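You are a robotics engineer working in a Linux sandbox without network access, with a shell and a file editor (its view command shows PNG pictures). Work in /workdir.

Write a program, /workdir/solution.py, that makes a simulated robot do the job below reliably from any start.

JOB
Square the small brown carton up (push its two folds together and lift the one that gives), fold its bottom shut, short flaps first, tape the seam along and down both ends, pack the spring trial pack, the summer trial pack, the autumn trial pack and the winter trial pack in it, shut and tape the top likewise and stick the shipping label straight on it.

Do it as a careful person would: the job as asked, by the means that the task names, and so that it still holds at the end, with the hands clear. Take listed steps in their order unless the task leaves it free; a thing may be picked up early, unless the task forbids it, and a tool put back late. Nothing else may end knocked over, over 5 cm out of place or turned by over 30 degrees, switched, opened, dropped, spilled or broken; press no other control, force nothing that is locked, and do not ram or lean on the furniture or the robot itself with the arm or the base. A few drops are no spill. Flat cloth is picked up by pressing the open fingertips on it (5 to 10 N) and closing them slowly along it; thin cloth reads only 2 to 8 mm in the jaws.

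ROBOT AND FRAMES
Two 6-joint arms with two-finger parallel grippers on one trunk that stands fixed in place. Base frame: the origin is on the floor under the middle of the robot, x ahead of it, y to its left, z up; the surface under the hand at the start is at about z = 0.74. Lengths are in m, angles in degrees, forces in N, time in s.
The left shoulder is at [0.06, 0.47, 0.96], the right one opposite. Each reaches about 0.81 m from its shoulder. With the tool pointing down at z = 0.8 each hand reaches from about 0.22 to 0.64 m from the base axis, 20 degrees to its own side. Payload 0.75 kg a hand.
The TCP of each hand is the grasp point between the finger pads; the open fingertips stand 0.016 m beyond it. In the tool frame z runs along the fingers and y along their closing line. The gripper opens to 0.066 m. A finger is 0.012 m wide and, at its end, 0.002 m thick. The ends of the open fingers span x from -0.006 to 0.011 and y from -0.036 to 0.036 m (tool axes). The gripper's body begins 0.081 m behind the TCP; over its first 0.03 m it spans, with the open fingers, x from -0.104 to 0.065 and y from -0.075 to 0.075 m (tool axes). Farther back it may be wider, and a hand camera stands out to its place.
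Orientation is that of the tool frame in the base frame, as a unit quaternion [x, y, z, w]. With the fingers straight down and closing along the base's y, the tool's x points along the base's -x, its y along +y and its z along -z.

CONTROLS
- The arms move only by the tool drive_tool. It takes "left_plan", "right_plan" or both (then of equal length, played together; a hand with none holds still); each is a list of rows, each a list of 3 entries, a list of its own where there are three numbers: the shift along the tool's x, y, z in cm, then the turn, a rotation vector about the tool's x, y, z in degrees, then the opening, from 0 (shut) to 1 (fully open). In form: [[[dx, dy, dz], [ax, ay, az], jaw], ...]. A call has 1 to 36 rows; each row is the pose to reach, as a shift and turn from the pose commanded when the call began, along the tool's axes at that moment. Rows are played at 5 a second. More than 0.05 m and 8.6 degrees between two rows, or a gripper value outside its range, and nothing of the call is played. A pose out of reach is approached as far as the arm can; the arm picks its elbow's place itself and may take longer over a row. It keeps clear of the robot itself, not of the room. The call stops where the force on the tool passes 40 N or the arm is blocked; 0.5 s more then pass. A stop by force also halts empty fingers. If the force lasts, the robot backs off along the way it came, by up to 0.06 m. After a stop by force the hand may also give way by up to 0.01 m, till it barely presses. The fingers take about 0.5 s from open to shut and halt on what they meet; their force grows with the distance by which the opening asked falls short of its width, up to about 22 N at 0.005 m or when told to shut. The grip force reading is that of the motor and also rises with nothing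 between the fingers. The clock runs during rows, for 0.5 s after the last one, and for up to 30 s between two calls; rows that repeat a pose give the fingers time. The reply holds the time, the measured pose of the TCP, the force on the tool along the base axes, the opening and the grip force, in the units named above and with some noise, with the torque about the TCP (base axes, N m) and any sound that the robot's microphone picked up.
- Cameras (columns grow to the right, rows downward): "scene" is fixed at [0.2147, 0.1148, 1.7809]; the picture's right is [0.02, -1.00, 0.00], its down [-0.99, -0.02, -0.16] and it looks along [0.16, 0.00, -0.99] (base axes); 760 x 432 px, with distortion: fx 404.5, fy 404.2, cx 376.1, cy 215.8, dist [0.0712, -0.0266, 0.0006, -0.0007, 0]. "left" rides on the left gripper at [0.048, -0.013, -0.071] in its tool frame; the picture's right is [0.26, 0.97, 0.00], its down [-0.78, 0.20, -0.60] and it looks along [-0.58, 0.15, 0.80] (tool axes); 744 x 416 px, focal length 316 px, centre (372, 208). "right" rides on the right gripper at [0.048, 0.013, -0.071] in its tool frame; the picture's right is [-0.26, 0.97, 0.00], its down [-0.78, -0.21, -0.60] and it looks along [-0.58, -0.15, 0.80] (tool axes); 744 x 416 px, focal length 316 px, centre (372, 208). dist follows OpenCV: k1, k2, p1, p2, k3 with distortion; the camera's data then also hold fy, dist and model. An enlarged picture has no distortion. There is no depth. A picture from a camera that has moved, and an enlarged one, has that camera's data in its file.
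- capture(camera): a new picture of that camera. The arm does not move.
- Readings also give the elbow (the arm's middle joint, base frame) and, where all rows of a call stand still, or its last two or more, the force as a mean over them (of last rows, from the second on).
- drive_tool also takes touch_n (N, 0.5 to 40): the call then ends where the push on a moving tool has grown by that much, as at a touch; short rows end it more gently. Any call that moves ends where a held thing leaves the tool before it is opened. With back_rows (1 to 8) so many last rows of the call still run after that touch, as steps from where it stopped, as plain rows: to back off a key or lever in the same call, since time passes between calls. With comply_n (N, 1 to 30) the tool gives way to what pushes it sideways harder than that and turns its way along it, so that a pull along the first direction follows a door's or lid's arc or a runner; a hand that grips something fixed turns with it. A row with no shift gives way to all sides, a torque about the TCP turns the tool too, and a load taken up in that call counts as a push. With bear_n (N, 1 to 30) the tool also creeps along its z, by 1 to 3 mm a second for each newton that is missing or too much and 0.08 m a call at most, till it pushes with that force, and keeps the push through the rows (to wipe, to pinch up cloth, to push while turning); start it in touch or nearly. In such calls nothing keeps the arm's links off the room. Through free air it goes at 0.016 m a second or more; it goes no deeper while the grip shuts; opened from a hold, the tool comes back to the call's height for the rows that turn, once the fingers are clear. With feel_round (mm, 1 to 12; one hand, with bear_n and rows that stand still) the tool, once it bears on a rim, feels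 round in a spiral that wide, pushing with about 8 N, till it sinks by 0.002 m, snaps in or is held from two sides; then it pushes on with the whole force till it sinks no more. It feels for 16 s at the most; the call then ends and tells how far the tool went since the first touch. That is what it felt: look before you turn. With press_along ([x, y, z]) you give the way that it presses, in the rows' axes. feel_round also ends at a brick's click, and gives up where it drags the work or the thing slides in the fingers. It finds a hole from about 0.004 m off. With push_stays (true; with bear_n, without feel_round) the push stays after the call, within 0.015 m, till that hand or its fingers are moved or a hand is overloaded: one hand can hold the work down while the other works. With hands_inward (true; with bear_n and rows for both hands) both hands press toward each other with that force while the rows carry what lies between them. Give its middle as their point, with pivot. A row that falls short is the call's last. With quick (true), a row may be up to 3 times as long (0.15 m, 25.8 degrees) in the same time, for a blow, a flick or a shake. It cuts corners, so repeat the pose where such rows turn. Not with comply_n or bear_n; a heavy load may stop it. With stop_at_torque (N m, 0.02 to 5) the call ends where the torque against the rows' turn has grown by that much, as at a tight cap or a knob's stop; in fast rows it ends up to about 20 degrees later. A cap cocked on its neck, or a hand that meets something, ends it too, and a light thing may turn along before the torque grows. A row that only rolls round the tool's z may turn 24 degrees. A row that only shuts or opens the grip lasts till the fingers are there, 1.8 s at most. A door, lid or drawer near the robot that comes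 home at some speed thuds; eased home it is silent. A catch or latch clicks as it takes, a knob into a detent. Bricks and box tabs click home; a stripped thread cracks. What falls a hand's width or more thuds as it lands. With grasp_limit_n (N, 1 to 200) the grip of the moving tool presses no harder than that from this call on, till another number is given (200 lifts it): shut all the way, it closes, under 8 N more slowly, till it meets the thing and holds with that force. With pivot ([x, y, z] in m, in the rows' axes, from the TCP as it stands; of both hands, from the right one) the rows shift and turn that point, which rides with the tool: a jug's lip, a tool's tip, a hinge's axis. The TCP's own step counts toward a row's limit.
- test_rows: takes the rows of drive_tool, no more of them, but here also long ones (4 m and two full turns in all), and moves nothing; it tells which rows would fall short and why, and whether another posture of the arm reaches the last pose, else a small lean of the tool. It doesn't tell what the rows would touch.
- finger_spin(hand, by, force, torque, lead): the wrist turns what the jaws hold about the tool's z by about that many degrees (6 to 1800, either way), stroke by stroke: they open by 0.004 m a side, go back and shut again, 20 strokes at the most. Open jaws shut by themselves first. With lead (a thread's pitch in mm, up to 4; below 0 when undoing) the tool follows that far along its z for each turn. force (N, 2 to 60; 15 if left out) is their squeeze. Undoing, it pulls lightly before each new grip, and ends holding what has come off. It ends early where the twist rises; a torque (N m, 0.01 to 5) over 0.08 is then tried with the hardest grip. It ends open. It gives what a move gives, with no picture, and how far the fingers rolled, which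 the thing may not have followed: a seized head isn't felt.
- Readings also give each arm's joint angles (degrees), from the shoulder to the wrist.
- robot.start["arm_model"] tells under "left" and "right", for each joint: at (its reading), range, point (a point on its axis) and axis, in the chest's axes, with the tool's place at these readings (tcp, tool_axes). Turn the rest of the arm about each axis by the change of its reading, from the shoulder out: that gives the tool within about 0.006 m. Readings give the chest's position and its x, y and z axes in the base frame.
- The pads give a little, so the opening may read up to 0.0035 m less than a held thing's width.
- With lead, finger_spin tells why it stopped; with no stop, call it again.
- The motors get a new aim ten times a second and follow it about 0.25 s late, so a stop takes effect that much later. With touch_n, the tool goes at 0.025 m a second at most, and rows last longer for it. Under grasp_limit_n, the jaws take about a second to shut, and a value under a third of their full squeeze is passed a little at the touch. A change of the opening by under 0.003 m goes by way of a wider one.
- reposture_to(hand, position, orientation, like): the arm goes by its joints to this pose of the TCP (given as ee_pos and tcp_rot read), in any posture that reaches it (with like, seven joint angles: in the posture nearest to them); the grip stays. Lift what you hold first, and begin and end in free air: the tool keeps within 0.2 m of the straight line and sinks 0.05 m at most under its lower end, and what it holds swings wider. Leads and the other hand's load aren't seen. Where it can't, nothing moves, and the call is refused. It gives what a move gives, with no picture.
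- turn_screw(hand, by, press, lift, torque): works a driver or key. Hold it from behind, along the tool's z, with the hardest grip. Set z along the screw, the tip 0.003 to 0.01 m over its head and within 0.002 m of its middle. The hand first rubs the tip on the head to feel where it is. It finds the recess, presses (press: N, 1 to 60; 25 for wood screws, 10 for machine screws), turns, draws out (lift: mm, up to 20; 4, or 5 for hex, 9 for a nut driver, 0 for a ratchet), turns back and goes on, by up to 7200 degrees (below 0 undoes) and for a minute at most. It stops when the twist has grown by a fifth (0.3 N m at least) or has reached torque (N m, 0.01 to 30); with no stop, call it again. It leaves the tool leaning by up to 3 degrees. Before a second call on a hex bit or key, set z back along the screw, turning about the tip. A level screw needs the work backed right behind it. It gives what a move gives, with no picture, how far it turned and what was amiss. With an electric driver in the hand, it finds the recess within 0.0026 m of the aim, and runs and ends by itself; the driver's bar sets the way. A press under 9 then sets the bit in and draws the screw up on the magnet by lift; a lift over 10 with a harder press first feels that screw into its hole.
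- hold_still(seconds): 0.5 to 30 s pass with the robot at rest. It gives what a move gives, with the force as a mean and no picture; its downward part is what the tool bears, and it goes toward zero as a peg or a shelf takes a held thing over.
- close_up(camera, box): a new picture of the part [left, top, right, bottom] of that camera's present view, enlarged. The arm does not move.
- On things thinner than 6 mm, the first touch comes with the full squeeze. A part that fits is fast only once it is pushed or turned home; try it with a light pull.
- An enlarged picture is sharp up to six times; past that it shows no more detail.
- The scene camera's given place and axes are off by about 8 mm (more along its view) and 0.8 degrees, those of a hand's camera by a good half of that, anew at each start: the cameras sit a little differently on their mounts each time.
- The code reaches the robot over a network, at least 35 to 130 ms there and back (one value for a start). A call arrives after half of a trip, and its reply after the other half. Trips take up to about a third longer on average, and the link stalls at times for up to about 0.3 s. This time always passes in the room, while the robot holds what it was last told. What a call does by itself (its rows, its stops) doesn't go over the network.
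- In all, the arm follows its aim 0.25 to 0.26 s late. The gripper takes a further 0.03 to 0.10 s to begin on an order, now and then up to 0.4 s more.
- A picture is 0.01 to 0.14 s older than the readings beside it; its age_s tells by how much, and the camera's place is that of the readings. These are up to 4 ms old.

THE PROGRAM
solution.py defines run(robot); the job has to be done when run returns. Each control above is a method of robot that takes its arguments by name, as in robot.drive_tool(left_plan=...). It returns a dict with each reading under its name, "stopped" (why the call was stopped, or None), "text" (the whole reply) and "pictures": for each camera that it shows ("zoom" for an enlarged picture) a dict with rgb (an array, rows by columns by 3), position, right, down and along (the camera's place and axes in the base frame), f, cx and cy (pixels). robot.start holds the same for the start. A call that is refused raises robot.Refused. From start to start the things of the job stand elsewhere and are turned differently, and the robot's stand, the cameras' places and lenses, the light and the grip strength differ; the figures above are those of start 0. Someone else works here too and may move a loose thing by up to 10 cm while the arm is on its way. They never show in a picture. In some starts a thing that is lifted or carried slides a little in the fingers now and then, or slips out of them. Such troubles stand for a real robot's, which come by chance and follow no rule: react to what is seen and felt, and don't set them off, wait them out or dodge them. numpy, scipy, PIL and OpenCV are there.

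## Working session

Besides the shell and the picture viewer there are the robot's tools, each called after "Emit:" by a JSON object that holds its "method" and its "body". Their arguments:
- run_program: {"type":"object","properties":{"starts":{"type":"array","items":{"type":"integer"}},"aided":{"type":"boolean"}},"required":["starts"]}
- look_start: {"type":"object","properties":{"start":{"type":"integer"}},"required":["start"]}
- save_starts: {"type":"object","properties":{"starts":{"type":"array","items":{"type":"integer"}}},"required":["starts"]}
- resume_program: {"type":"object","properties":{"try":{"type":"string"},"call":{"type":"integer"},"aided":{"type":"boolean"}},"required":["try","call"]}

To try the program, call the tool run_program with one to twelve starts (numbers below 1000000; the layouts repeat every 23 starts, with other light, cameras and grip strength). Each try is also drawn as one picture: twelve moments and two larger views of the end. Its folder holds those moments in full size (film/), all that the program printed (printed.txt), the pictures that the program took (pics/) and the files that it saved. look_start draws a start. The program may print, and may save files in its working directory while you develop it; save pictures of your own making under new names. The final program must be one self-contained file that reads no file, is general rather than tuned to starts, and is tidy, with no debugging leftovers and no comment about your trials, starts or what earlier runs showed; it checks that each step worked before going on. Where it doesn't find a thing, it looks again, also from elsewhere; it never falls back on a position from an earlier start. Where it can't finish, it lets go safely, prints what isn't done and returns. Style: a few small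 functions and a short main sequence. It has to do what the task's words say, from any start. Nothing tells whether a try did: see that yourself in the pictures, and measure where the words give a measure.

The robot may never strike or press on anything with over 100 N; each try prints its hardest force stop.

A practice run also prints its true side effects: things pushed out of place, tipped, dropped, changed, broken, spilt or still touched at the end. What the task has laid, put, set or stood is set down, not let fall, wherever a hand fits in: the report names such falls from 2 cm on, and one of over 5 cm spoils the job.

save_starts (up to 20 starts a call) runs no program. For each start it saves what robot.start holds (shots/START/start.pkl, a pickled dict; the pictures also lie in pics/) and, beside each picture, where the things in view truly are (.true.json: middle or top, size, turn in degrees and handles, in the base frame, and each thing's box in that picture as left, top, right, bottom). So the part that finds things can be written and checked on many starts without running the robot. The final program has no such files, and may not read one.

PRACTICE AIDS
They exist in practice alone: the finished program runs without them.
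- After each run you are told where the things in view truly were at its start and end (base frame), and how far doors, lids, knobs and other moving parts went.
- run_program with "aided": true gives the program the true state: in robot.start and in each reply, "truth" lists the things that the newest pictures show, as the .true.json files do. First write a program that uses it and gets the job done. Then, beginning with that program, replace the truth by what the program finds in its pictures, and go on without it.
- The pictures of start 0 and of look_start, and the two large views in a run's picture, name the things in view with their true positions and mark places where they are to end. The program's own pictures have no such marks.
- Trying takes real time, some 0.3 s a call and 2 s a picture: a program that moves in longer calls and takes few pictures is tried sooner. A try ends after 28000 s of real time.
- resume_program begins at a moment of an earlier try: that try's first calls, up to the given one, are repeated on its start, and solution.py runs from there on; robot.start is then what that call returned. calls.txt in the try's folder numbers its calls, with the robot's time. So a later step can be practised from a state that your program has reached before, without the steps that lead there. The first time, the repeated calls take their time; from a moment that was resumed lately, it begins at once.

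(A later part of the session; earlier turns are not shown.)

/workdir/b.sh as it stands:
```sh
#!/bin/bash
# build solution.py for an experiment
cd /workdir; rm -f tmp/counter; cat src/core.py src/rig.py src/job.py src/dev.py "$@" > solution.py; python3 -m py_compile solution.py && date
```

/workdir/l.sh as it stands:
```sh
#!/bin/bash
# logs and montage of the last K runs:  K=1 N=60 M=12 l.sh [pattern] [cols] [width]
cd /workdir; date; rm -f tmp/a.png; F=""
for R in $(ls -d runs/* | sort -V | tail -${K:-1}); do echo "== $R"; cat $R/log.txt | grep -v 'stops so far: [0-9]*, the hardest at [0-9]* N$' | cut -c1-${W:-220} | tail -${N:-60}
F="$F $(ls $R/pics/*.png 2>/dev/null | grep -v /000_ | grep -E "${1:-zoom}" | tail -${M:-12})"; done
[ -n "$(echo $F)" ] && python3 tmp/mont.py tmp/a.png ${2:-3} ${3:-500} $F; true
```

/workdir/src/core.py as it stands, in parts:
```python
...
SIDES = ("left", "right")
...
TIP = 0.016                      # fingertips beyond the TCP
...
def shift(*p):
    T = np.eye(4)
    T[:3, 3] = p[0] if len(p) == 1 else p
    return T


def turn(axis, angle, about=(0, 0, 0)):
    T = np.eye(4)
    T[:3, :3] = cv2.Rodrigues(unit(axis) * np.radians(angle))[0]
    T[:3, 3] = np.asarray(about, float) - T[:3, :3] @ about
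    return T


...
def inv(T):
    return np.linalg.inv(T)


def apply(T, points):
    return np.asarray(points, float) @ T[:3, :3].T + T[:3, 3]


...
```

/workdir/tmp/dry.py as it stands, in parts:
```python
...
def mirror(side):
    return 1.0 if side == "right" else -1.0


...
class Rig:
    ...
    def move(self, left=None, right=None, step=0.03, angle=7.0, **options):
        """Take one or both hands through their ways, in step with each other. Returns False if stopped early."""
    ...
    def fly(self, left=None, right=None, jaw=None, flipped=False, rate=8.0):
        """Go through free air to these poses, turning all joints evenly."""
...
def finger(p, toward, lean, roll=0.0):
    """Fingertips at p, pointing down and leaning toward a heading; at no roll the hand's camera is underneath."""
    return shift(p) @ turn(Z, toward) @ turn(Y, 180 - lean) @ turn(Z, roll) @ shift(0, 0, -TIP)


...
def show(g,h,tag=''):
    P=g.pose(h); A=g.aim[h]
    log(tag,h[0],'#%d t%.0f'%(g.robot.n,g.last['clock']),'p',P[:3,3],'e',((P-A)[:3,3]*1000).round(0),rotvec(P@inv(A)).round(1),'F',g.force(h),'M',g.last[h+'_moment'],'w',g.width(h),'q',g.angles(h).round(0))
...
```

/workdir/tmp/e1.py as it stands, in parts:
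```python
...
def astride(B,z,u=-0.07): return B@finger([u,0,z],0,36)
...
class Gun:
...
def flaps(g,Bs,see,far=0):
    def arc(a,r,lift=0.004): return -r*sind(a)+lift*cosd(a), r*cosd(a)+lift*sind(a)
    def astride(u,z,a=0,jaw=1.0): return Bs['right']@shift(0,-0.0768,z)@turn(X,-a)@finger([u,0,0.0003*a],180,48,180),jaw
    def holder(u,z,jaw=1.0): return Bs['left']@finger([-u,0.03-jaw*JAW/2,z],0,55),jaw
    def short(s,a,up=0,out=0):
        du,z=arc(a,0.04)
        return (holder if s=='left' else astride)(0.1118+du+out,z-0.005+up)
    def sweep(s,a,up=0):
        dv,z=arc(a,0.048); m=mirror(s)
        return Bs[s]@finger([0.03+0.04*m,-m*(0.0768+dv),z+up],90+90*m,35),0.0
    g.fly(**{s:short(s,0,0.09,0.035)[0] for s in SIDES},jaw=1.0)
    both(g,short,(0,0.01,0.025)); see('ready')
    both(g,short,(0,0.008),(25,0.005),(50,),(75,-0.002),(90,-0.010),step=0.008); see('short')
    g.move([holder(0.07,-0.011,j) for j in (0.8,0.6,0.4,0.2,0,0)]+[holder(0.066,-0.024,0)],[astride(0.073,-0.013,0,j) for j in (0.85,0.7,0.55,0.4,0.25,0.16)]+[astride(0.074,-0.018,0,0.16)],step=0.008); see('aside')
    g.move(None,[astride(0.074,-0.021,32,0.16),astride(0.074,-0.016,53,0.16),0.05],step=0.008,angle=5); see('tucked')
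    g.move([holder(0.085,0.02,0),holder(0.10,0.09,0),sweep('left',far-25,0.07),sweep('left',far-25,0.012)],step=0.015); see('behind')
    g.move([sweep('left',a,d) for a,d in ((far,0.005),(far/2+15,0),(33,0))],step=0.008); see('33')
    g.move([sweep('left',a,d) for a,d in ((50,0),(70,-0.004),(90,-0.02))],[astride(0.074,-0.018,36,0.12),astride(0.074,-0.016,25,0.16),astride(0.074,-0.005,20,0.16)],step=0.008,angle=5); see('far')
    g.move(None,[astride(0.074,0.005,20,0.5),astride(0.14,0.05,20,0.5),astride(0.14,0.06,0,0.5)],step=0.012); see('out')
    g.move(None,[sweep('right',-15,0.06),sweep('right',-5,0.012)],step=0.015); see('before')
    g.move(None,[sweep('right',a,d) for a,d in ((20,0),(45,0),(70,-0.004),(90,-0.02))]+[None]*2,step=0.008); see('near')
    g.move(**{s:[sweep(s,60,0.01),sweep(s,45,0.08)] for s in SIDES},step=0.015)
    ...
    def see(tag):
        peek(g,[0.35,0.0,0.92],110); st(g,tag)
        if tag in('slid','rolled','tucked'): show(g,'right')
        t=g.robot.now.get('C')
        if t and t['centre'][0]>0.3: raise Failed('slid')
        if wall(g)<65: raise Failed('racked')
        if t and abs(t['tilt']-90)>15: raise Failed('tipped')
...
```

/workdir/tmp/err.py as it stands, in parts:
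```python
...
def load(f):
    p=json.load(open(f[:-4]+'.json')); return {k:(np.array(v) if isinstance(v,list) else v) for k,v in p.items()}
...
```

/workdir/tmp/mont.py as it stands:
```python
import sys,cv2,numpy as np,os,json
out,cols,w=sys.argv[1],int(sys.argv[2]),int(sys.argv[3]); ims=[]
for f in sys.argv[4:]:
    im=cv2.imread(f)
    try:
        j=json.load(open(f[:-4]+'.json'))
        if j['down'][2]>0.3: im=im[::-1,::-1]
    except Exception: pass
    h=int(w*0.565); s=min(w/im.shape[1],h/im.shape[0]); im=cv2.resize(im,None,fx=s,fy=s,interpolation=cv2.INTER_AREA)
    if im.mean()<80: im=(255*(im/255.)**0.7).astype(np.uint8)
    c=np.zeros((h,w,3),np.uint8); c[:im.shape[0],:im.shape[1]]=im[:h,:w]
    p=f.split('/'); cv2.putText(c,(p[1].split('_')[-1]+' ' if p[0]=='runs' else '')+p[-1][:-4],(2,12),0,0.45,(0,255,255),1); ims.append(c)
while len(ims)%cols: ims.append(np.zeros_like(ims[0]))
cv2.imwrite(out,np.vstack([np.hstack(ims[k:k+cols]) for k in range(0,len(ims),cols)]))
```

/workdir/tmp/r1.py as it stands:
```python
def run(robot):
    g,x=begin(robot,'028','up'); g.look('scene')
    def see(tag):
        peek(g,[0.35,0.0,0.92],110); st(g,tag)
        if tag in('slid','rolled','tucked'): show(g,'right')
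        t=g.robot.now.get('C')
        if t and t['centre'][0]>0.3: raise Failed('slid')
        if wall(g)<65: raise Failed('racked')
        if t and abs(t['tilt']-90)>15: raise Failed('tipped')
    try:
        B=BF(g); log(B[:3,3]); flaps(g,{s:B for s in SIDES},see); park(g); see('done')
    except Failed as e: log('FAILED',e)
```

View /workdir/tmp/a.png

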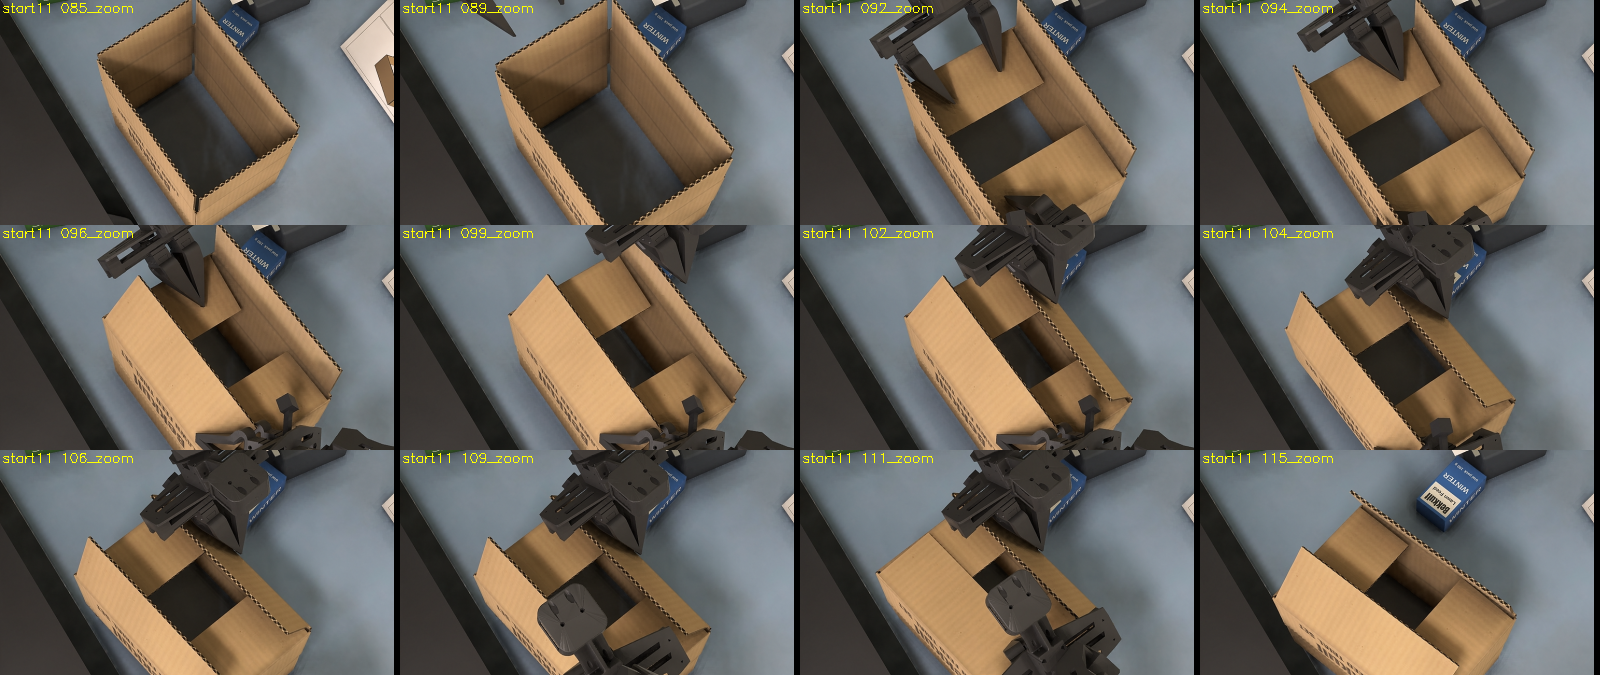

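```bash
cd /workdir; python3 tmp/mont.py tmp/a.png 2 760 runs/062*/pics/102_zoom.png runs/062*/pics/104_zoom.png; python3 - <<'E'
import pickle,numpy as np
exec(open('src/core.py').read())
np.set_printoptions(precision=4,suppress=True)
for n in (78,80,82,84,88):
    d=pickle.load(open(f'runs/062_start11/ck/{n}.pkl','rb')); l=d[0]['last']; t=d[3]
    B=t['small brown carton inside' if 'small brown carton inside' in t else 'C inside']; 
    c=t['C']; Bf=shift(c['centre'][0],c['centre'][1],0.917)@turn(Z,c['yaw'])@shift(0,0.0768,0)
    for h in SIDES:
        T=shift(l[h+'_ee_pos']); T[:3,:3]=Rotation.from_quat(l[h+'_tcp_rot']).as_matrix()
        print(n,h,'tip',apply(inv(Bf)@T,[0,0,TIP]),'aim',apply(inv(Bf)@d[0]['aim'][h],[0,0,TIP]),l[h+'_ft_force'],l[h+'_moment'])
E
```

```text
78 left tip [-0.0097  0.0947  0.0622] aim [-0.0107  0.091   0.0538] [1.6, -0.4, 2.5] [0.12, 0.1, -0.07]
78 right tip [ 0.0692 -0.07    0.0055] aim [ 0.0733 -0.0738 -0.0064] [-1.7, -3.4, 11.6] [-1.33, -1.26, -0.35]
80 left tip [-0.0107  0.0638  0.0434] aim [-0.0073  0.0484  0.0424] [8.2, -3.7, 5.0] [0.23, 0.17, -0.18]
80 right tip [ 0.0692 -0.0706  0.005 ] aim [ 0.0746 -0.0712 -0.0064] [-2.8, -3.8, 16.3] [-2.14, -1.8, -0.36]
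82 left tip [-0.0042  0.0746  0.0105] aim [-0.0015  0.0432 -0.016 ] [8.6, -0.5, 15.2] [0.36, 0.21, -0.17]
82 right tip [ 0.0684 -0.0733 -0.0029] aim [ 0.0769 -0.0646  0.0006] [0.2, 3.3, -2.0] [0.05, 0.15, 0.11]
84 left tip [-0.0008  0.0799  0.003 ] aim [-0.0032  0.0603 -0.016 ] [3.2, 0.8, 11.3] [0.34, 0.24, -0.09]
84 right tip [ 0.1253 -0.0672  0.0594] aim [ 0.1306 -0.0652  0.06  ] [2.8, 1.3, -0.5] [0.04, 0.12, 0.07]
88 left tip [-0.0025  0.0799  0.0023] aim [-0.003   0.0562 -0.016 ] [7.2, -1.9, 10.2] [0.35, 0.36, -0.06]
88 right tip [ 0.0531 -0.0167  0.0113] aim [ 0.0683 -0.012  -0.016 ] [-6.5, -7.3, 20.9] [-0.21, 0.25, 0.1]
```

View /workdir/tmp/a.png

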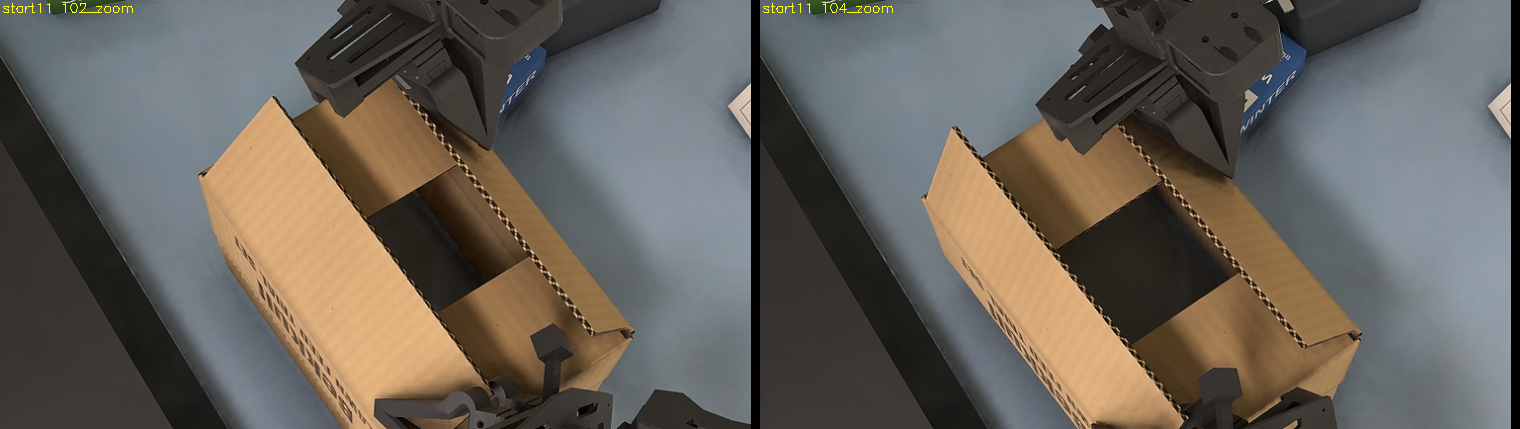

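```bash
cd /workdir; python3 - <<'E'
s=open('tmp/flaps.py').read()
a=s.index("    def sweep("); b=s.index("    g.fly(")
s=s[:a]+'''    def sweep(s,v,z): m=mirror(s); return Bs[s]@finger([0.03+0.035*m,-m*v,z],90+90*m,35),0.0
'''+s[b:]
a=s.index("    g.move([holder(0.085"); b=s.index("def off")
s=s[:a]+'''    g.move([holder(0.085,0.02,0),holder(0.10,0.09,0),sweep('left',0.115,0.11),sweep('left',0.115,0.035)],step=0.015); see('behind')
    g.move([sweep('left',0.042,0.032)],step=0.01); see('33')
    g.move([sweep('left',0.018,0.028),sweep('left',0.018,0.01),sweep('left',0.026,-0.02)],[astride(0.074,-0.021,40,0.05),astride(0.074,-0.021,34,0.12),None],step=0.006,angle=5); see('far'); show(g,'left')
    g.move(None,[astride(0.074,-0.005,22,0.16),astride(0.074,0.005,22,0.5),astride(0.14,0.05,20,0.5),astride(0.14,0.06,0,0.5)],step=0.012); see('out')
    g.move(None,[sweep('right',0.11,0.10),sweep('right',0.10,0.035)],step=0.015); see('before')
    g.move(None,[sweep('right',0.02,0.028),sweep('right',0.02,0.01),sweep('right',0.026,-0.02),None,None],step=0.008); see('near'); show(g,'right')
    g.move(**{s:[sweep(s,0.036,0.01),sweep(s,0.045,0.05),sweep(s,0.045,0.11)] for s in SIDES},step=0.015)
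'''+s[b:]
open('tmp/flaps.py','w').write(s)
E
cat tmp/tape.py tmp/flaps.py tmp/r1.py > tmp/e1.py; ./b.sh tmp/e1.py
```

```text
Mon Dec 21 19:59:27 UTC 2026
```

Emit:
{"method": "resume_program", "body": {"try": "028_start11", "call": 66, "aided": true}}

```text
start 11: the program ran to its end; ended at 162 s after 25 calls; force stops 0; side effects: none; picture: runs/063_start11/film.png
truly, at the start (base frame, m): small brown carton middle [0.387, -0.12, 0.742], turned -88.0 degrees; spring trial pack middle [0.31, 0.357, 0.76], turned -109.0 degrees; small brown carton inside top [0.343, -0.122, 0.818], turned -88.0 degrees; summer trial pack middle [0.29, 0.193, 0.76], turned 73.0 degrees; autumn trial pack middle [0.442, 0.344, 0.76], turned 149.0 degrees; winter trial pack middle [0.438, 0.142, 0.76], turned 128.0 degrees; shipping label middle [0.575, 0.172, 0.815], turned -97.0 degrees; small brown carton left wall middle [0.386, -0.085, 0.748], turned to 2.0 degrees (shut 90.0, open 0.0); small brown carton left bottom flap middle [0.301, -0.088, 0.748], turned to 0.0 degrees (shut 90.0, open 0.0); small brown carton front bottom flap middle [0.298, -0.123, 0.742], turned to 0.0 degrees (shut 90.0, open 0.0); small brown carton left top flap middle [0.471, -0.083, 0.748], turned to 0.0 degrees (shut 90.0, open 0.0); small brown carton front top flap middle [0.476, -0.118, 0.742], turned to 0.0 degrees (shut 90.0, open 0.0); small brown carton back wall middle [0.392, -0.27, 0.751], turned to 178.0 degrees (shut 90.0, open 0.0); small brown carton back bottom flap middle [0.303, -0.273, 0.751], turned to 0.0 degrees (shut 90.0, open 0.0); small brown carton back top flap middle [0.48, -0.267, 0.751], turned to 0.0 degrees (shut 90.0, open 0.0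); label feeder middle [0.601, 0.168, 0.777], turned -97.0 degrees
truly, at the end (base frame, m): small brown carton middle [0.234, -0.032, 0.866], turned -69.0 degrees; spring trial pack middle [0.31, 0.357, 0.76], turned -109.0 degrees; small brown carton inside top [0.306, -0.005, 0.911], turned -69.0 degrees; summer trial pack middle [0.571, 0.409, 0.76], turned 91.0 degrees; autumn trial pack middle [0.442, 0.344, 0.76], turned 149.0 degrees; winter trial pack middle [0.495, 0.117, 0.76], turned 107.0 degrees; shipping label middle [0.575, 0.172, 0.815], turned -97.0 degrees; red tape gun middle [0.418, -0.505, 0.769], turned 16.0 degrees; small brown carton right wall middle [0.346, -0.113, 0.866], turned to 87.6 degrees (shut 90.0, open 0.0); small brown carton right bottom flap middle [0.334, -0.077, 0.915], turned to 87.6 degrees (shut 90.0, open 0.0); small brown carton left wall middle [0.268, 0.097, 0.866], turned to 87.6 degrees (shut 90.0, open 0.0); small brown carton left bottom flap middle [0.28, 0.06, 0.914], turned to 88.6 degrees (shut 90.0, open 0.0); small brown carton front bottom flap middle [0.26, -0.022, 0.943], turned to 47.8 degrees (shut 90.0, open 0.0); small brown carton right top flap middle [0.346, -0.113, 0.782], turned to -0.0 degrees (shut 90.0, open 0.0); small brown carton back bottom flap middle [0.371, 0.013, 0.954], turned to 14.5 degrees (shut 90.0, open 0.0); small brown carton back wall middle [0.38, 0.016, 0.866], turned to 92.4 degrees (shut 90.0, open 0.0)
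truly, parts that move: small brown carton left wall turns from 90 (shut) to 0 (open) degrees: 2 at the start, 2 to 89.2 on the way, 87.6 at the end; small brown carton left bottom flap turns from 90 (shut) to 0 (open) degrees: 0 at the start, -1.4 to 112.5 on the way, 88.6 at the end; small brown carton front bottom flap turns from 90 (shut) to 0 (open) degrees: 0 at the start, -0.4 to 90.3 on the way, 47.8 at the end; small brown carton left top flap turns from 90 (shut) to 0 (open) degrees: 0 at the start, 0 to 0.3 on the way, 0.3 at the end; small brown carton front top flap turns from 90 (shut) to 0 (open) degrees: 0 at the start, 0 to 6.1 on the way, 6.1 at the end; small brown carton back wall turns from 90 (shut) to 0 (open) degrees: 178 at the start, 90.8 to 178 on the way, 92.4 at the end; small brown carton back bottom flap turns from 90 (shut) to 0 (open) degrees: 0 at the start, -0.2 to 30.2 on the way, 14.5 at the end; small brown carton back top flap turns from 90 (shut) to 0 (open) degrees: 0 at the start, -4.1 to 3.7 on the way, 0.2 at the end
```

```bash
cd /workdir; M=8 ./l.sh zoom 4 400
```

```text
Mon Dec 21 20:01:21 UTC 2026
== runs/063_start11
resumed at 66 clock 112.8 113.0
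[ 0.344 -0.01   0.917]
ready #70 bbf=0.0 bw=90.8 fbf=1.2 lbf=-1.4 ltf=0.3 lw=89.2 rbf=-0.3 rtf=-0.0 rw=89.2 | ([0.267, -0.013, 0.866], -88.0, 90) | F [ 0.3 -0.9  2.2] [0.6 0.3 1.6]
short #72 bbf=-0.2 bw=92.6 fbf=-0.4 lbf=102.4 ltf=0.3 lw=87.4 rbf=91.9 rtf=-0.0 rw=87.4 | ([0.271, -0.006, 0.866], -89.0, 90) | F [0.2 0.  5.7] [0.6 0.7 5.3]
aside #74 bbf=-0.2 btf=1.4 bw=92.5 fbf=-0.4 lbf=111.9 ltf=0.3 lw=87.5 rbf=95.8 rw=87.5 | ([0.267, -0.007, 0.866], -89.0, 90) | F [-3.2  2.8 10.6] [0.6 0.9 7.9]
tucked #76 bbf=-0.2 btf=3.7 bw=92.6 fbf=43.0 lbf=112.5 ltf=0.3 lw=87.4 rbf=97.7 rw=87.4 | ([0.271, -0.013, 0.869], -86.0, 91) | F [-0.5 -0.8  8.6] [-1.2  0.3 16.4]
 r #76 t129 p [ 0.2916 -0.0908  0.9309] e [ 0.  7. 14.] [ 2.  -4.   1.4] F [-1.2  0.3 16.4] M [-2.93, -2.66, -0.08] w 0.0038 q [ 34.  26. 104.  69.  77. 108.]
behind #78 bbf=0.1 bw=92.6 fbf=45.1 ftf=0.1 lbf=96.3 lw=87.4 rbf=97.6 rtf=-0.0 rw=87.4 | ([0.277, -0.013, 0.87], -87.0, 90) | F [ 0.8 -0.5  1. ] [-1.3 -3.  12.1]
33 #80 bbf=14.0 bw=92.6 fbf=44.5 ftf=5.0 lbf=88.6 lw=87.4 rbf=95.5 rtf=-0.0 rw=87.4 | ([0.255, -0.013, 0.868], -80.0, 90) | F [11.1  0.4  0.8] [-4.  -2.5 12.1]
far #82 bbf=27.8 btf=0.5 bw=92.6 fbf=28.7 lbf=88.2 lw=87.4 rbf=92.5 rtf=-0.0 rw=87.4 | ([0.244, -0.015, 0.866], -74.0, 90) | F [ 2.8  7.8 18.1] [-3.  -2.4 11.5]
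 l #82 t140 p [0.3978 0.0135 0.9362] e [28.  8. 26.] [-2.5 -3.1  2.6] F [ 2.8  7.8 18.1] M [0.6, 0.46, -0.22] w 0.0002 q [ 46.  26.  86.  33.  41. -60.]
out #84 bbf=28.2 btf=-4.0 bw=92.5 fbf=23.8 lbf=88.0 lw=87.5 rbf=88.2 rtf=-0.0 rw=87.5 | ([0.238, -0.019, 0.866], -75.0, 90) | F [ 0.   6.5 16. ] [ 2.7  1.3 -0.3]
before #86 bbf=28.2 btf=-4.1 bw=92.6 fbf=23.7 ftf=6.1 lbf=88.1 lw=87.4 rbf=88.2 rw=87.4 | ([0.237, -0.019, 0.866], -75.0, 90) | F [ 0.7  5.2 16.4] [0.5 1.3 1.7]
near #88 bbf=30.2 btf=1.9 bw=92.6 fbf=90.3 lbf=90.0 lw=87.4 rbf=90.0 rtf=-0.0 rw=87.4 | ([0.245, -0.017, 0.866], -75.0, 90) | F [ 9.7 -1.2 13.2] [-6.8 -7.6 28.2]
 r #88 t155 p [ 0.3164 -0.0705  0.9407] e [-4. 15. 31.] [ 3.6 -1.8  1. ] F [-6.8 -7.6 28.2] M [-0.21, 0.26, 0.2] w 0.0 q [ 47.  11. 108.  43.  39. -76.]
done #91 bbf=14.5 fbf=47.8 lbf=88.6 ltf=0.3 lw=87.6 rbf=87.6 rtf=-0.0 rw=87.6 | ([0.234, -0.032, 0.866], -69.0, 90) | F [ 3.4 -1.   1.4] [2.5 0.7 0.4]
```

View /workdir/tmp/a.png

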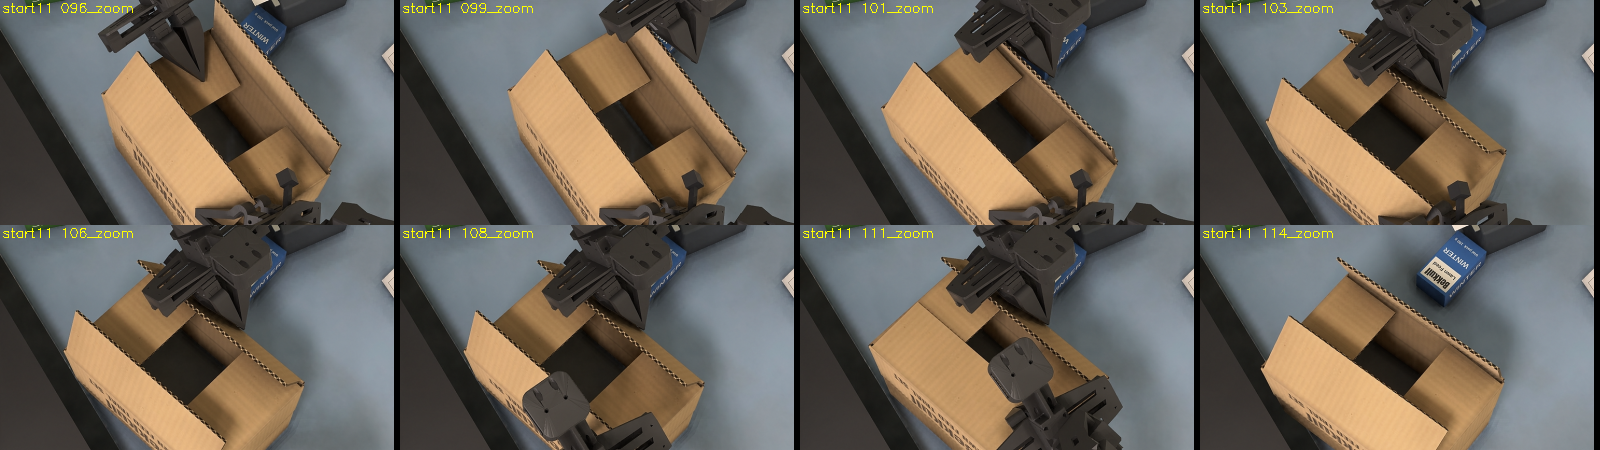

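```bash
cd /workdir; for r in 030 033; do cut -c1-200 runs/${r}_*/log.txt | grep -v "^  #" | tail -14; done; grep -E "pressed|astride|^on |^down" runs/04[0-3]*/log.txt | cut -c1-220 | head; python3 - <<'E'
import pickle,glob,numpy as np
for r in ('030','033'):
  for f in sorted(glob.glob(f'runs/{r}_*/ck/[0-9]*.pkl'),key=lambda f:int(f.split('/')[-1][:-4])):
    d=pickle.load(open(f,'rb')); l=d[0]['last']; t=d[3]
    print(r,d[2],[round(t[k]['now']) for k in('C back bottom flap','C front bottom flap') if k in t],l['right_ft_force'],l['right_moment'],l['left_ft_force'])
E
```

```text
gripped #79 bbf=0.4 btf=0.1 bw=92.6 fbf=-2.3 ftf=2.4 lbf=95.2 lw=87.4 rbf=94.2 rw=87.4 | ([0.26, -0.016, 0.866], -86.0, 90) | F [-2.   3.9  1.4] [-2.8 -1.4  1. ]
45 #81 bbf=41.2 btf=1.6 bw=92.4 fbf=-2.3 ftf=0.1 lbf=95.0 lw=87.6 rbf=94.1 rw=87.6 | ([0.263, -0.016, 0.866], -86.0, 90) | F [0.6 4.8 2.6] [ 1.  -2.8  4.1]
CHECKPOINT 45 call 81 t 135.8
out #83 bbf=41.4 btf=1.5 bw=91.8 fbf=-1.2 lbf=84.1 lw=88.2 rbf=88.0 rtf=-0.0 rw=88.2 | ([0.262, -0.016, 0.866], -85.0, 90) | F [ 3.5 -7.3  1.3] [1.3 0.9 0.7]
68 #85 bbf=62.8 btf=1.4 bw=92.0 fbf=-1.2 lbf=86.9 lw=88.0 rbf=88.9 rtf=-0.0 rw=88.0 | ([0.267, -0.014, 0.867], -86.0, 88) | F [ 0.9 -1.1  2.4] [-1.  -0.1  2.7]
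flat #88 bbf=27.2 btf=-0.2 bw=92.6 fbf=-1.1 lbf=79.2 lw=87.4 rbf=88.2 rtf=-0.0 rw=87.4 | ([0.221, -0.029, 0.868], -83.0, 90) | F [1.3 0.8 9.9] [ 3.4  0.9 -3.1]
CHECKPOINT far call 88 t 145.7
pinned #90 bbf=26.4 btf=0.9 bw=92.6 fbf=0.7 lbf=78.9 ltf=0.3 lw=87.4 rbf=88.1 rw=87.4 | ([0.221, -0.029, 0.866], -83.0, 90) | F [1.2 1.3 9.9] [-1.5 -3.5 12.3]
40 #92 bbf=26.0 btf=0.9 bw=92.5 fbf=0.5 lbf=78.8 ltf=0.3 lw=87.5 rbf=88.1 rw=87.5 | ([0.222, -0.029, 0.866], -83.0, 90) | F [ 0.5  1.7 11. ] [-2.1 -2.9  0.4]
both #94 bbf=22.2 btf=3.0 bw=91.6 fbf=6.9 lbf=79.0 lw=88.4 rbf=86.2 rtf=-0.0 rw=88.4 | ([0.225, -0.029, 0.866], -84.0, 90) | F [2.1 1.3 8.9] [-3.2 -9.6 23.3]
CHECKPOINT both call 94 t 157.3
rest #96 bbf=21.1 btf=1.4 bw=91.3 fbf=1.4 lbf=79.1 lw=88.7 rbf=85.4 rtf=-0.0 rw=88.7 | ([0.22, -0.033, 0.866], -81.0, 90) | F [-0.6  1.7 -3.2] [ 0.   1.6 -3.6]
parked #98 bbf=21.1 fbf=1.4 lbf=79.1 ltf=0.3 lw=88.7 rbf=85.4 rtf=-0.0 rw=88.7 | ([0.22, -0.033, 0.866], -81.0, 90) | F [ 2.7 -1.2  1.2] [3.1 1.2 1.1]
CHECKPOINT longs call 98 t 163.2
resumed at 81 clock 135.8 135.8
out #83 bbf=41.3 btf=1.5 bw=92.5 fbf=-1.3 lbf=83.4 lw=87.5 rbf=88.5 rtf=-0.0 rw=87.5 | ([0.262, -0.015, 0.866], -86.0, 90) | F [ 2.7 -5.1 -0.6] [ 1.4 -0.1  1.8]
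pinned #85 bbf=71.8 btf=1.4 bw=92.6 fbf=-1.3 lbf=87.7 lw=87.4 rbf=89.2 rtf=-0.0 rw=87.4 | ([0.266, -0.017, 0.87], -85.0, 90) | F [ 1.7 -0.4 11.8] [ 0.1 -0.2  4.8]
let go #87 bbf=84.6 btf=2.0 bw=92.6 fbf=-1.3 lbf=89.1 lw=87.4 rbf=89.6 rtf=-0.0 rw=87.4 | ([0.267, -0.016, 0.866], -85.0, 90) | F [0.7 1.  8.7] [ 2.6  1.9 -3.9]
gripped #90 bbf=86.4 btf=0.0 bw=92.4 fbf=-1.8 lbf=89.3 ltf=0.3 lw=87.6 rbf=89.6 rw=87.6 | ([0.264, -0.016, 0.866], -86.0, 90) | F [-0.6  0.3  8.3] [-0.6  0.3  1. ]
45 #92 bbf=87.2 btf=-0.1 bw=92.4 fbf=38.6 lbf=89.4 ltf=0.3 lw=87.6 rbf=89.6 rw=87.6 | ([0.263, -0.017, 0.867], -86.0, 90) | F [-1.7  1.4  8. ] [-1.   1.   0.9]
above #94 bbf=49.8 bw=91.7 fbf=65.2 ftf=1.4 lbf=88.8 lw=88.3 rbf=88.2 rtf=-0.0 rw=88.3 | ([0.254, -0.018, 0.869], -84.0, 91) | F [ 5.5 -5.6  0.2] [-1.5 -1.   2.8]
on #96 bbf=54.5 btf=2.8 bw=90.5 fbf=75.1 lbf=88.9 lw=89.5 rbf=88.6 rtf=-0.0 rw=89.5 | ([0.257, -0.021, 0.866], -84.0, 90) | F [ 0.   3.8 13.6] [-1.1 -2.9  1.2]
both #98 bbf=77.4 btf=1.1 bw=89.1 fbf=86.9 lbf=89.4 lw=90.9 rbf=89.5 rtf=-0.0 rw=90.9 | ([0.255, -0.025, 0.866], -85.0, 90) | F [ 0.6 -1.6 14.2] [ 2.7  1.  -3.4]
CHECKPOINT both call 100 t 170.8
parked #101 bbf=79.6 btf=1.1 bw=89.1 fbf=87.7 lbf=89.5 ltf=0.3 lw=90.9 rbf=89.6 rw=90.9 | ([0.255, -0.025, 0.866], -85.0, 90) | F [ 1.  -1.8 14.7] [ 1.4 -0.2 -2.7]
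runs/040_start11/log.txt:CHECKPOINT pressed call 137 t 225.3
runs/041_start11/log.txt:pressed #143 bbf=90.3 bw=91.5 fbf=88.0 ftf=9.7 lbf=90.0 lw=88.5 rbf=90.0 rw=88.5 | ([0.291, -0.195, 0.869], -28.0, 90) | F [ 3.8  3.4 16.5] [-1.9 -0.2 -5.1]
runs/041_start11/log.txt:down #183 bbf=46.5 btf=0.7 bw=89.8 fbf=51.0 lbf=86.8 lw=90.2 rbf=87.2 rw=90.2 | ([0.271, -0.178, 0.866], -31.0, 90) | F [-0.3  0.1  0.4] [ 1.9 -4.1 -2.5]
runs/041_start11/log.txt:down ([0.474, -0.486, 0.954], 17.0, 13, [[0.391, -0.529, 0.934]])
runs/042_start11/log.txt:CHECKPOINT pressed call 130 t 223.3
runs/043_start11/log.txt:CHECKPOINT pressed call 128 t 225.3
runs/043_start11/log.txt:down 169 [89.8, 90.3, None] [0.0002 0.0028] -41 roller [-0.1241  0.0019 -0.0558] phi -53 side -2 read [-0.117 -0.003 -0.056] off [0.001 0.005 0.018] [-6.2  4.5 -1.4] 21.1
runs/043_start11/log.txt:down ([0.419, -0.493, 0.769], 18.0, 0, [[0.335, -0.538, 0.769]])
030 81 [41, -2] [1.0, -2.8, 4.1] [0.05, 0.29, 0.23] [0.6, 4.8, 2.6]
030 66 [0, 1] [2.7, 0.8, 2.2] [-0.03, 0.09, 0.03] [3.3, -1.3, 1.7]
030 67 [0, 1] [2.7, 0.8, 2.2] [-0.03, 0.09, 0.03] [3.3, -1.3, 1.7]
030 68 [0, 1] [0.1, 0.2, 1.6] [-0.1, 0.03, 0.01] [0.5, -0.7, 2.4]
030 69 [0, 1] [0.1, 0.2, 1.6] [-0.1, 0.03, 0.01] [0.5, -0.7, 2.4]
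030 70 [0, 1] [0.7, -0.6, 5.4] [-0.18, 0.09, 0.08] [1.1, 1.4, 4.4]
030 71 [0, 1] [0.7, -0.6, 5.4] [-0.18, 0.09, 0.08] [1.1, 1.4, 4.4]
030 72 [0, 1] [0.5, 1.3, 2.5] [-0.04, -0.09, -0.08] [-2.4, 4.4, 1.2]
030 73 [0, 1] [0.5, 1.3, 2.5] [-0.04, -0.09, -0.08] [-2.4, 4.4, 1.2]
030 74 [0, -2] [1.2, 1.1, 1.4] [-0.01, -0.04, -0.08] [-2.8, 8.5, 0.0]
030 75 [0, -2] [1.2, 1.1, 1.4] [-0.01, -0.04, -0.08] [-2.8, 8.5, 0.0]
030 76 [0, -2] [-2.5, -0.7, 0.3] [-0.14, -0.04, -0.04] [-2.2, 6.6, 1.1]
030 77 [0, -2] [-2.5, -0.7, 0.3] [-0.14, -0.04, -0.04] [-2.2, 6.6, 1.1]
030 78 [0, -2] [-2.8, -1.4, 1.0] [0.14, -0.04, -0.19] [-2.0, 3.9, 1.4]
030 79 [0, -2] [-2.8, -1.4, 1.0] [0.14, -0.04, -0.19] [-2.0, 3.9, 1.4]
030 80 [41, -2] [1.0, -2.8, 4.1] [0.05, 0.29, 0.23] [0.6, 4.8, 2.6]
030 81 [41, -2] [1.0, -2.8, 4.1] [0.05, 0.29, 0.23] [0.6, 4.8, 2.6]
030 82 [41, -1] [1.3, 0.9, 0.7] [0.03, 0.25, 0.23] [3.5, -7.3, 1.3]
030 83 [41, -1] [1.3, 0.9, 0.7] [0.03, 0.25, 0.23] [3.5, -7.3, 1.3]
030 84 [63, -1] [-1.0, -0.1, 2.7] [-0.35, 0.29, -0.02] [0.9, -1.1, 2.4]
030 85 [63, -1] [-1.0, -0.1, 2.7] [-0.35, 0.29, -0.02] [0.9, -1.1, 2.4]
030 86 [29, -1] [4.1, 1.3, -2.3] [-0.08, 0.05, -0.11] [0.8, -0.1, 1.4]
030 87 [27, -1] [3.4, 0.9, -3.1] [-0.09, 0.04, -0.06] [1.3, 0.8, 9.9]
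030 88 [27, -1] [3.4, 0.9, -3.1] [-0.09, 0.04, -0.06] [1.3, 0.8, 9.9]
030 89 [26, 1] [-1.5, -3.5, 12.3] [-0.19, 0.22, -0.01] [1.2, 1.3, 9.9]
030 90 [26, 1] [-1.5, -3.5, 12.3] [-0.19, 0.22, -0.01] [1.2, 1.3, 9.9]
030 91 [26, 0] [-2.1, -2.9, 0.4] [-0.1, 0.04, 0.02] [0.5, 1.7, 11.0]
030 92 [26, 0] [-2.1, -2.9, 0.4] [-0.1, 0.04, 0.02] [0.5, 1.7, 11.0]
030 93 [22, 7] [-3.2, -9.6, 23.3] [-0.64, 1.78, 0.59] [2.1, 1.3, 8.9]
030 94 [22, 7] [-3.2, -9.6, 23.3] [-0.64, 1.78, 0.59] [2.1, 1.3, 8.9]
030 95 [21, 1] [0.0, 1.6, -3.6] [0.12, -0.07, -0.05] [-0.6, 1.7, -3.2]
030 96 [21, 1] [0.0, 1.6, -3.6] [0.12, -0.07, -0.05] [-0.6, 1.7, -3.2]
030 97 [21, 1] [3.1, 1.2, 1.1] [0.11, -0.1, 0.04] [2.7, -1.2, 1.2]
033 81 [41, -3] [1.0, -2.8, 4.1] [0.05, 0.29, 0.23] [0.6, 4.8, 2.6]
033 82 [41, -1] [1.4, -0.1, 1.8] [-0.05, 0.27, 0.18] [2.7, -5.1, -0.6]
033 83 [41, -1] [1.4, -0.1, 1.8] [-0.05, 0.27, 0.18] [2.7, -5.1, -0.6]
033 84 [72, -1] [0.1, -0.2, 4.8] [-0.72, 0.64, -0.03] [1.7, -0.4, 11.8]
033 85 [72, -1] [0.1, -0.2, 4.8] [-0.72, 0.64, -0.03] [1.7, -0.4, 11.8]
033 86 [85, -1] [2.6, 1.9, -3.9] [-0.11, 0.05, -0.07] [0.7, 1.0, 8.7]
033 87 [85, -1] [2.6, 1.9, -3.9] [-0.11, 0.05, -0.07] [0.7, 1.0, 8.7]
033 88 [86, -1] [3.1, 1.5, -2.3] [0.15, 0.03, 0.01] [1.3, 0.3, 8.5]
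033 89 [86, -2] [-0.6, 0.3, 1.0] [-0.04, -0.14, -0.1] [-0.6, 0.3, 8.3]
033 90 [86, -2] [-0.6, 0.3, 1.0] [-0.04, -0.14, -0.1] [-0.6, 0.3, 8.3]
033 91 [87, 39] [-1.0, 1.0, 0.9] [-0.31, -0.47, -0.16] [-1.7, 1.4, 8.0]
033 92 [87, 39] [-1.0, 1.0, 0.9] [-0.31, -0.47, -0.16] [-1.7, 1.4, 8.0]
033 93 [50, 65] [-1.5, -1.0, 2.8] [-0.22, -0.37, -0.05] [5.5, -5.6, 0.2]
033 94 [50, 65] [-1.5, -1.0, 2.8] [-0.22, -0.37, -0.05] [5.5, -5.6, 0.2]
033 95 [54, 75] [-1.1, -2.9, 1.2] [-0.38, -0.5, 0.09] [0.0, 3.8, 13.6]
033 96 [54, 75] [-1.1, -2.9, 1.2] [-0.38, -0.5, 0.09] [0.0, 3.8, 13.6]
033 97 [77, 87] [2.7, 1.0, -3.4] [-0.12, -0.01, -0.14] [0.6, -1.6, 14.2]
033 98 [77, 87] [2.7, 1.0, -3.4] [-0.12, -0.01, -0.14] [0.6, -1.6, 14.2]
033 99 [78, 87] [3.5, 0.9, -1.8] [0.13, 0.03, 0.03] [1.2, -1.8, 14.2]
033 100 [80, 88] [1.4, -0.2, -2.7] [0.08, -0.12, 0.04] [1.0, -1.8, 14.7]
```

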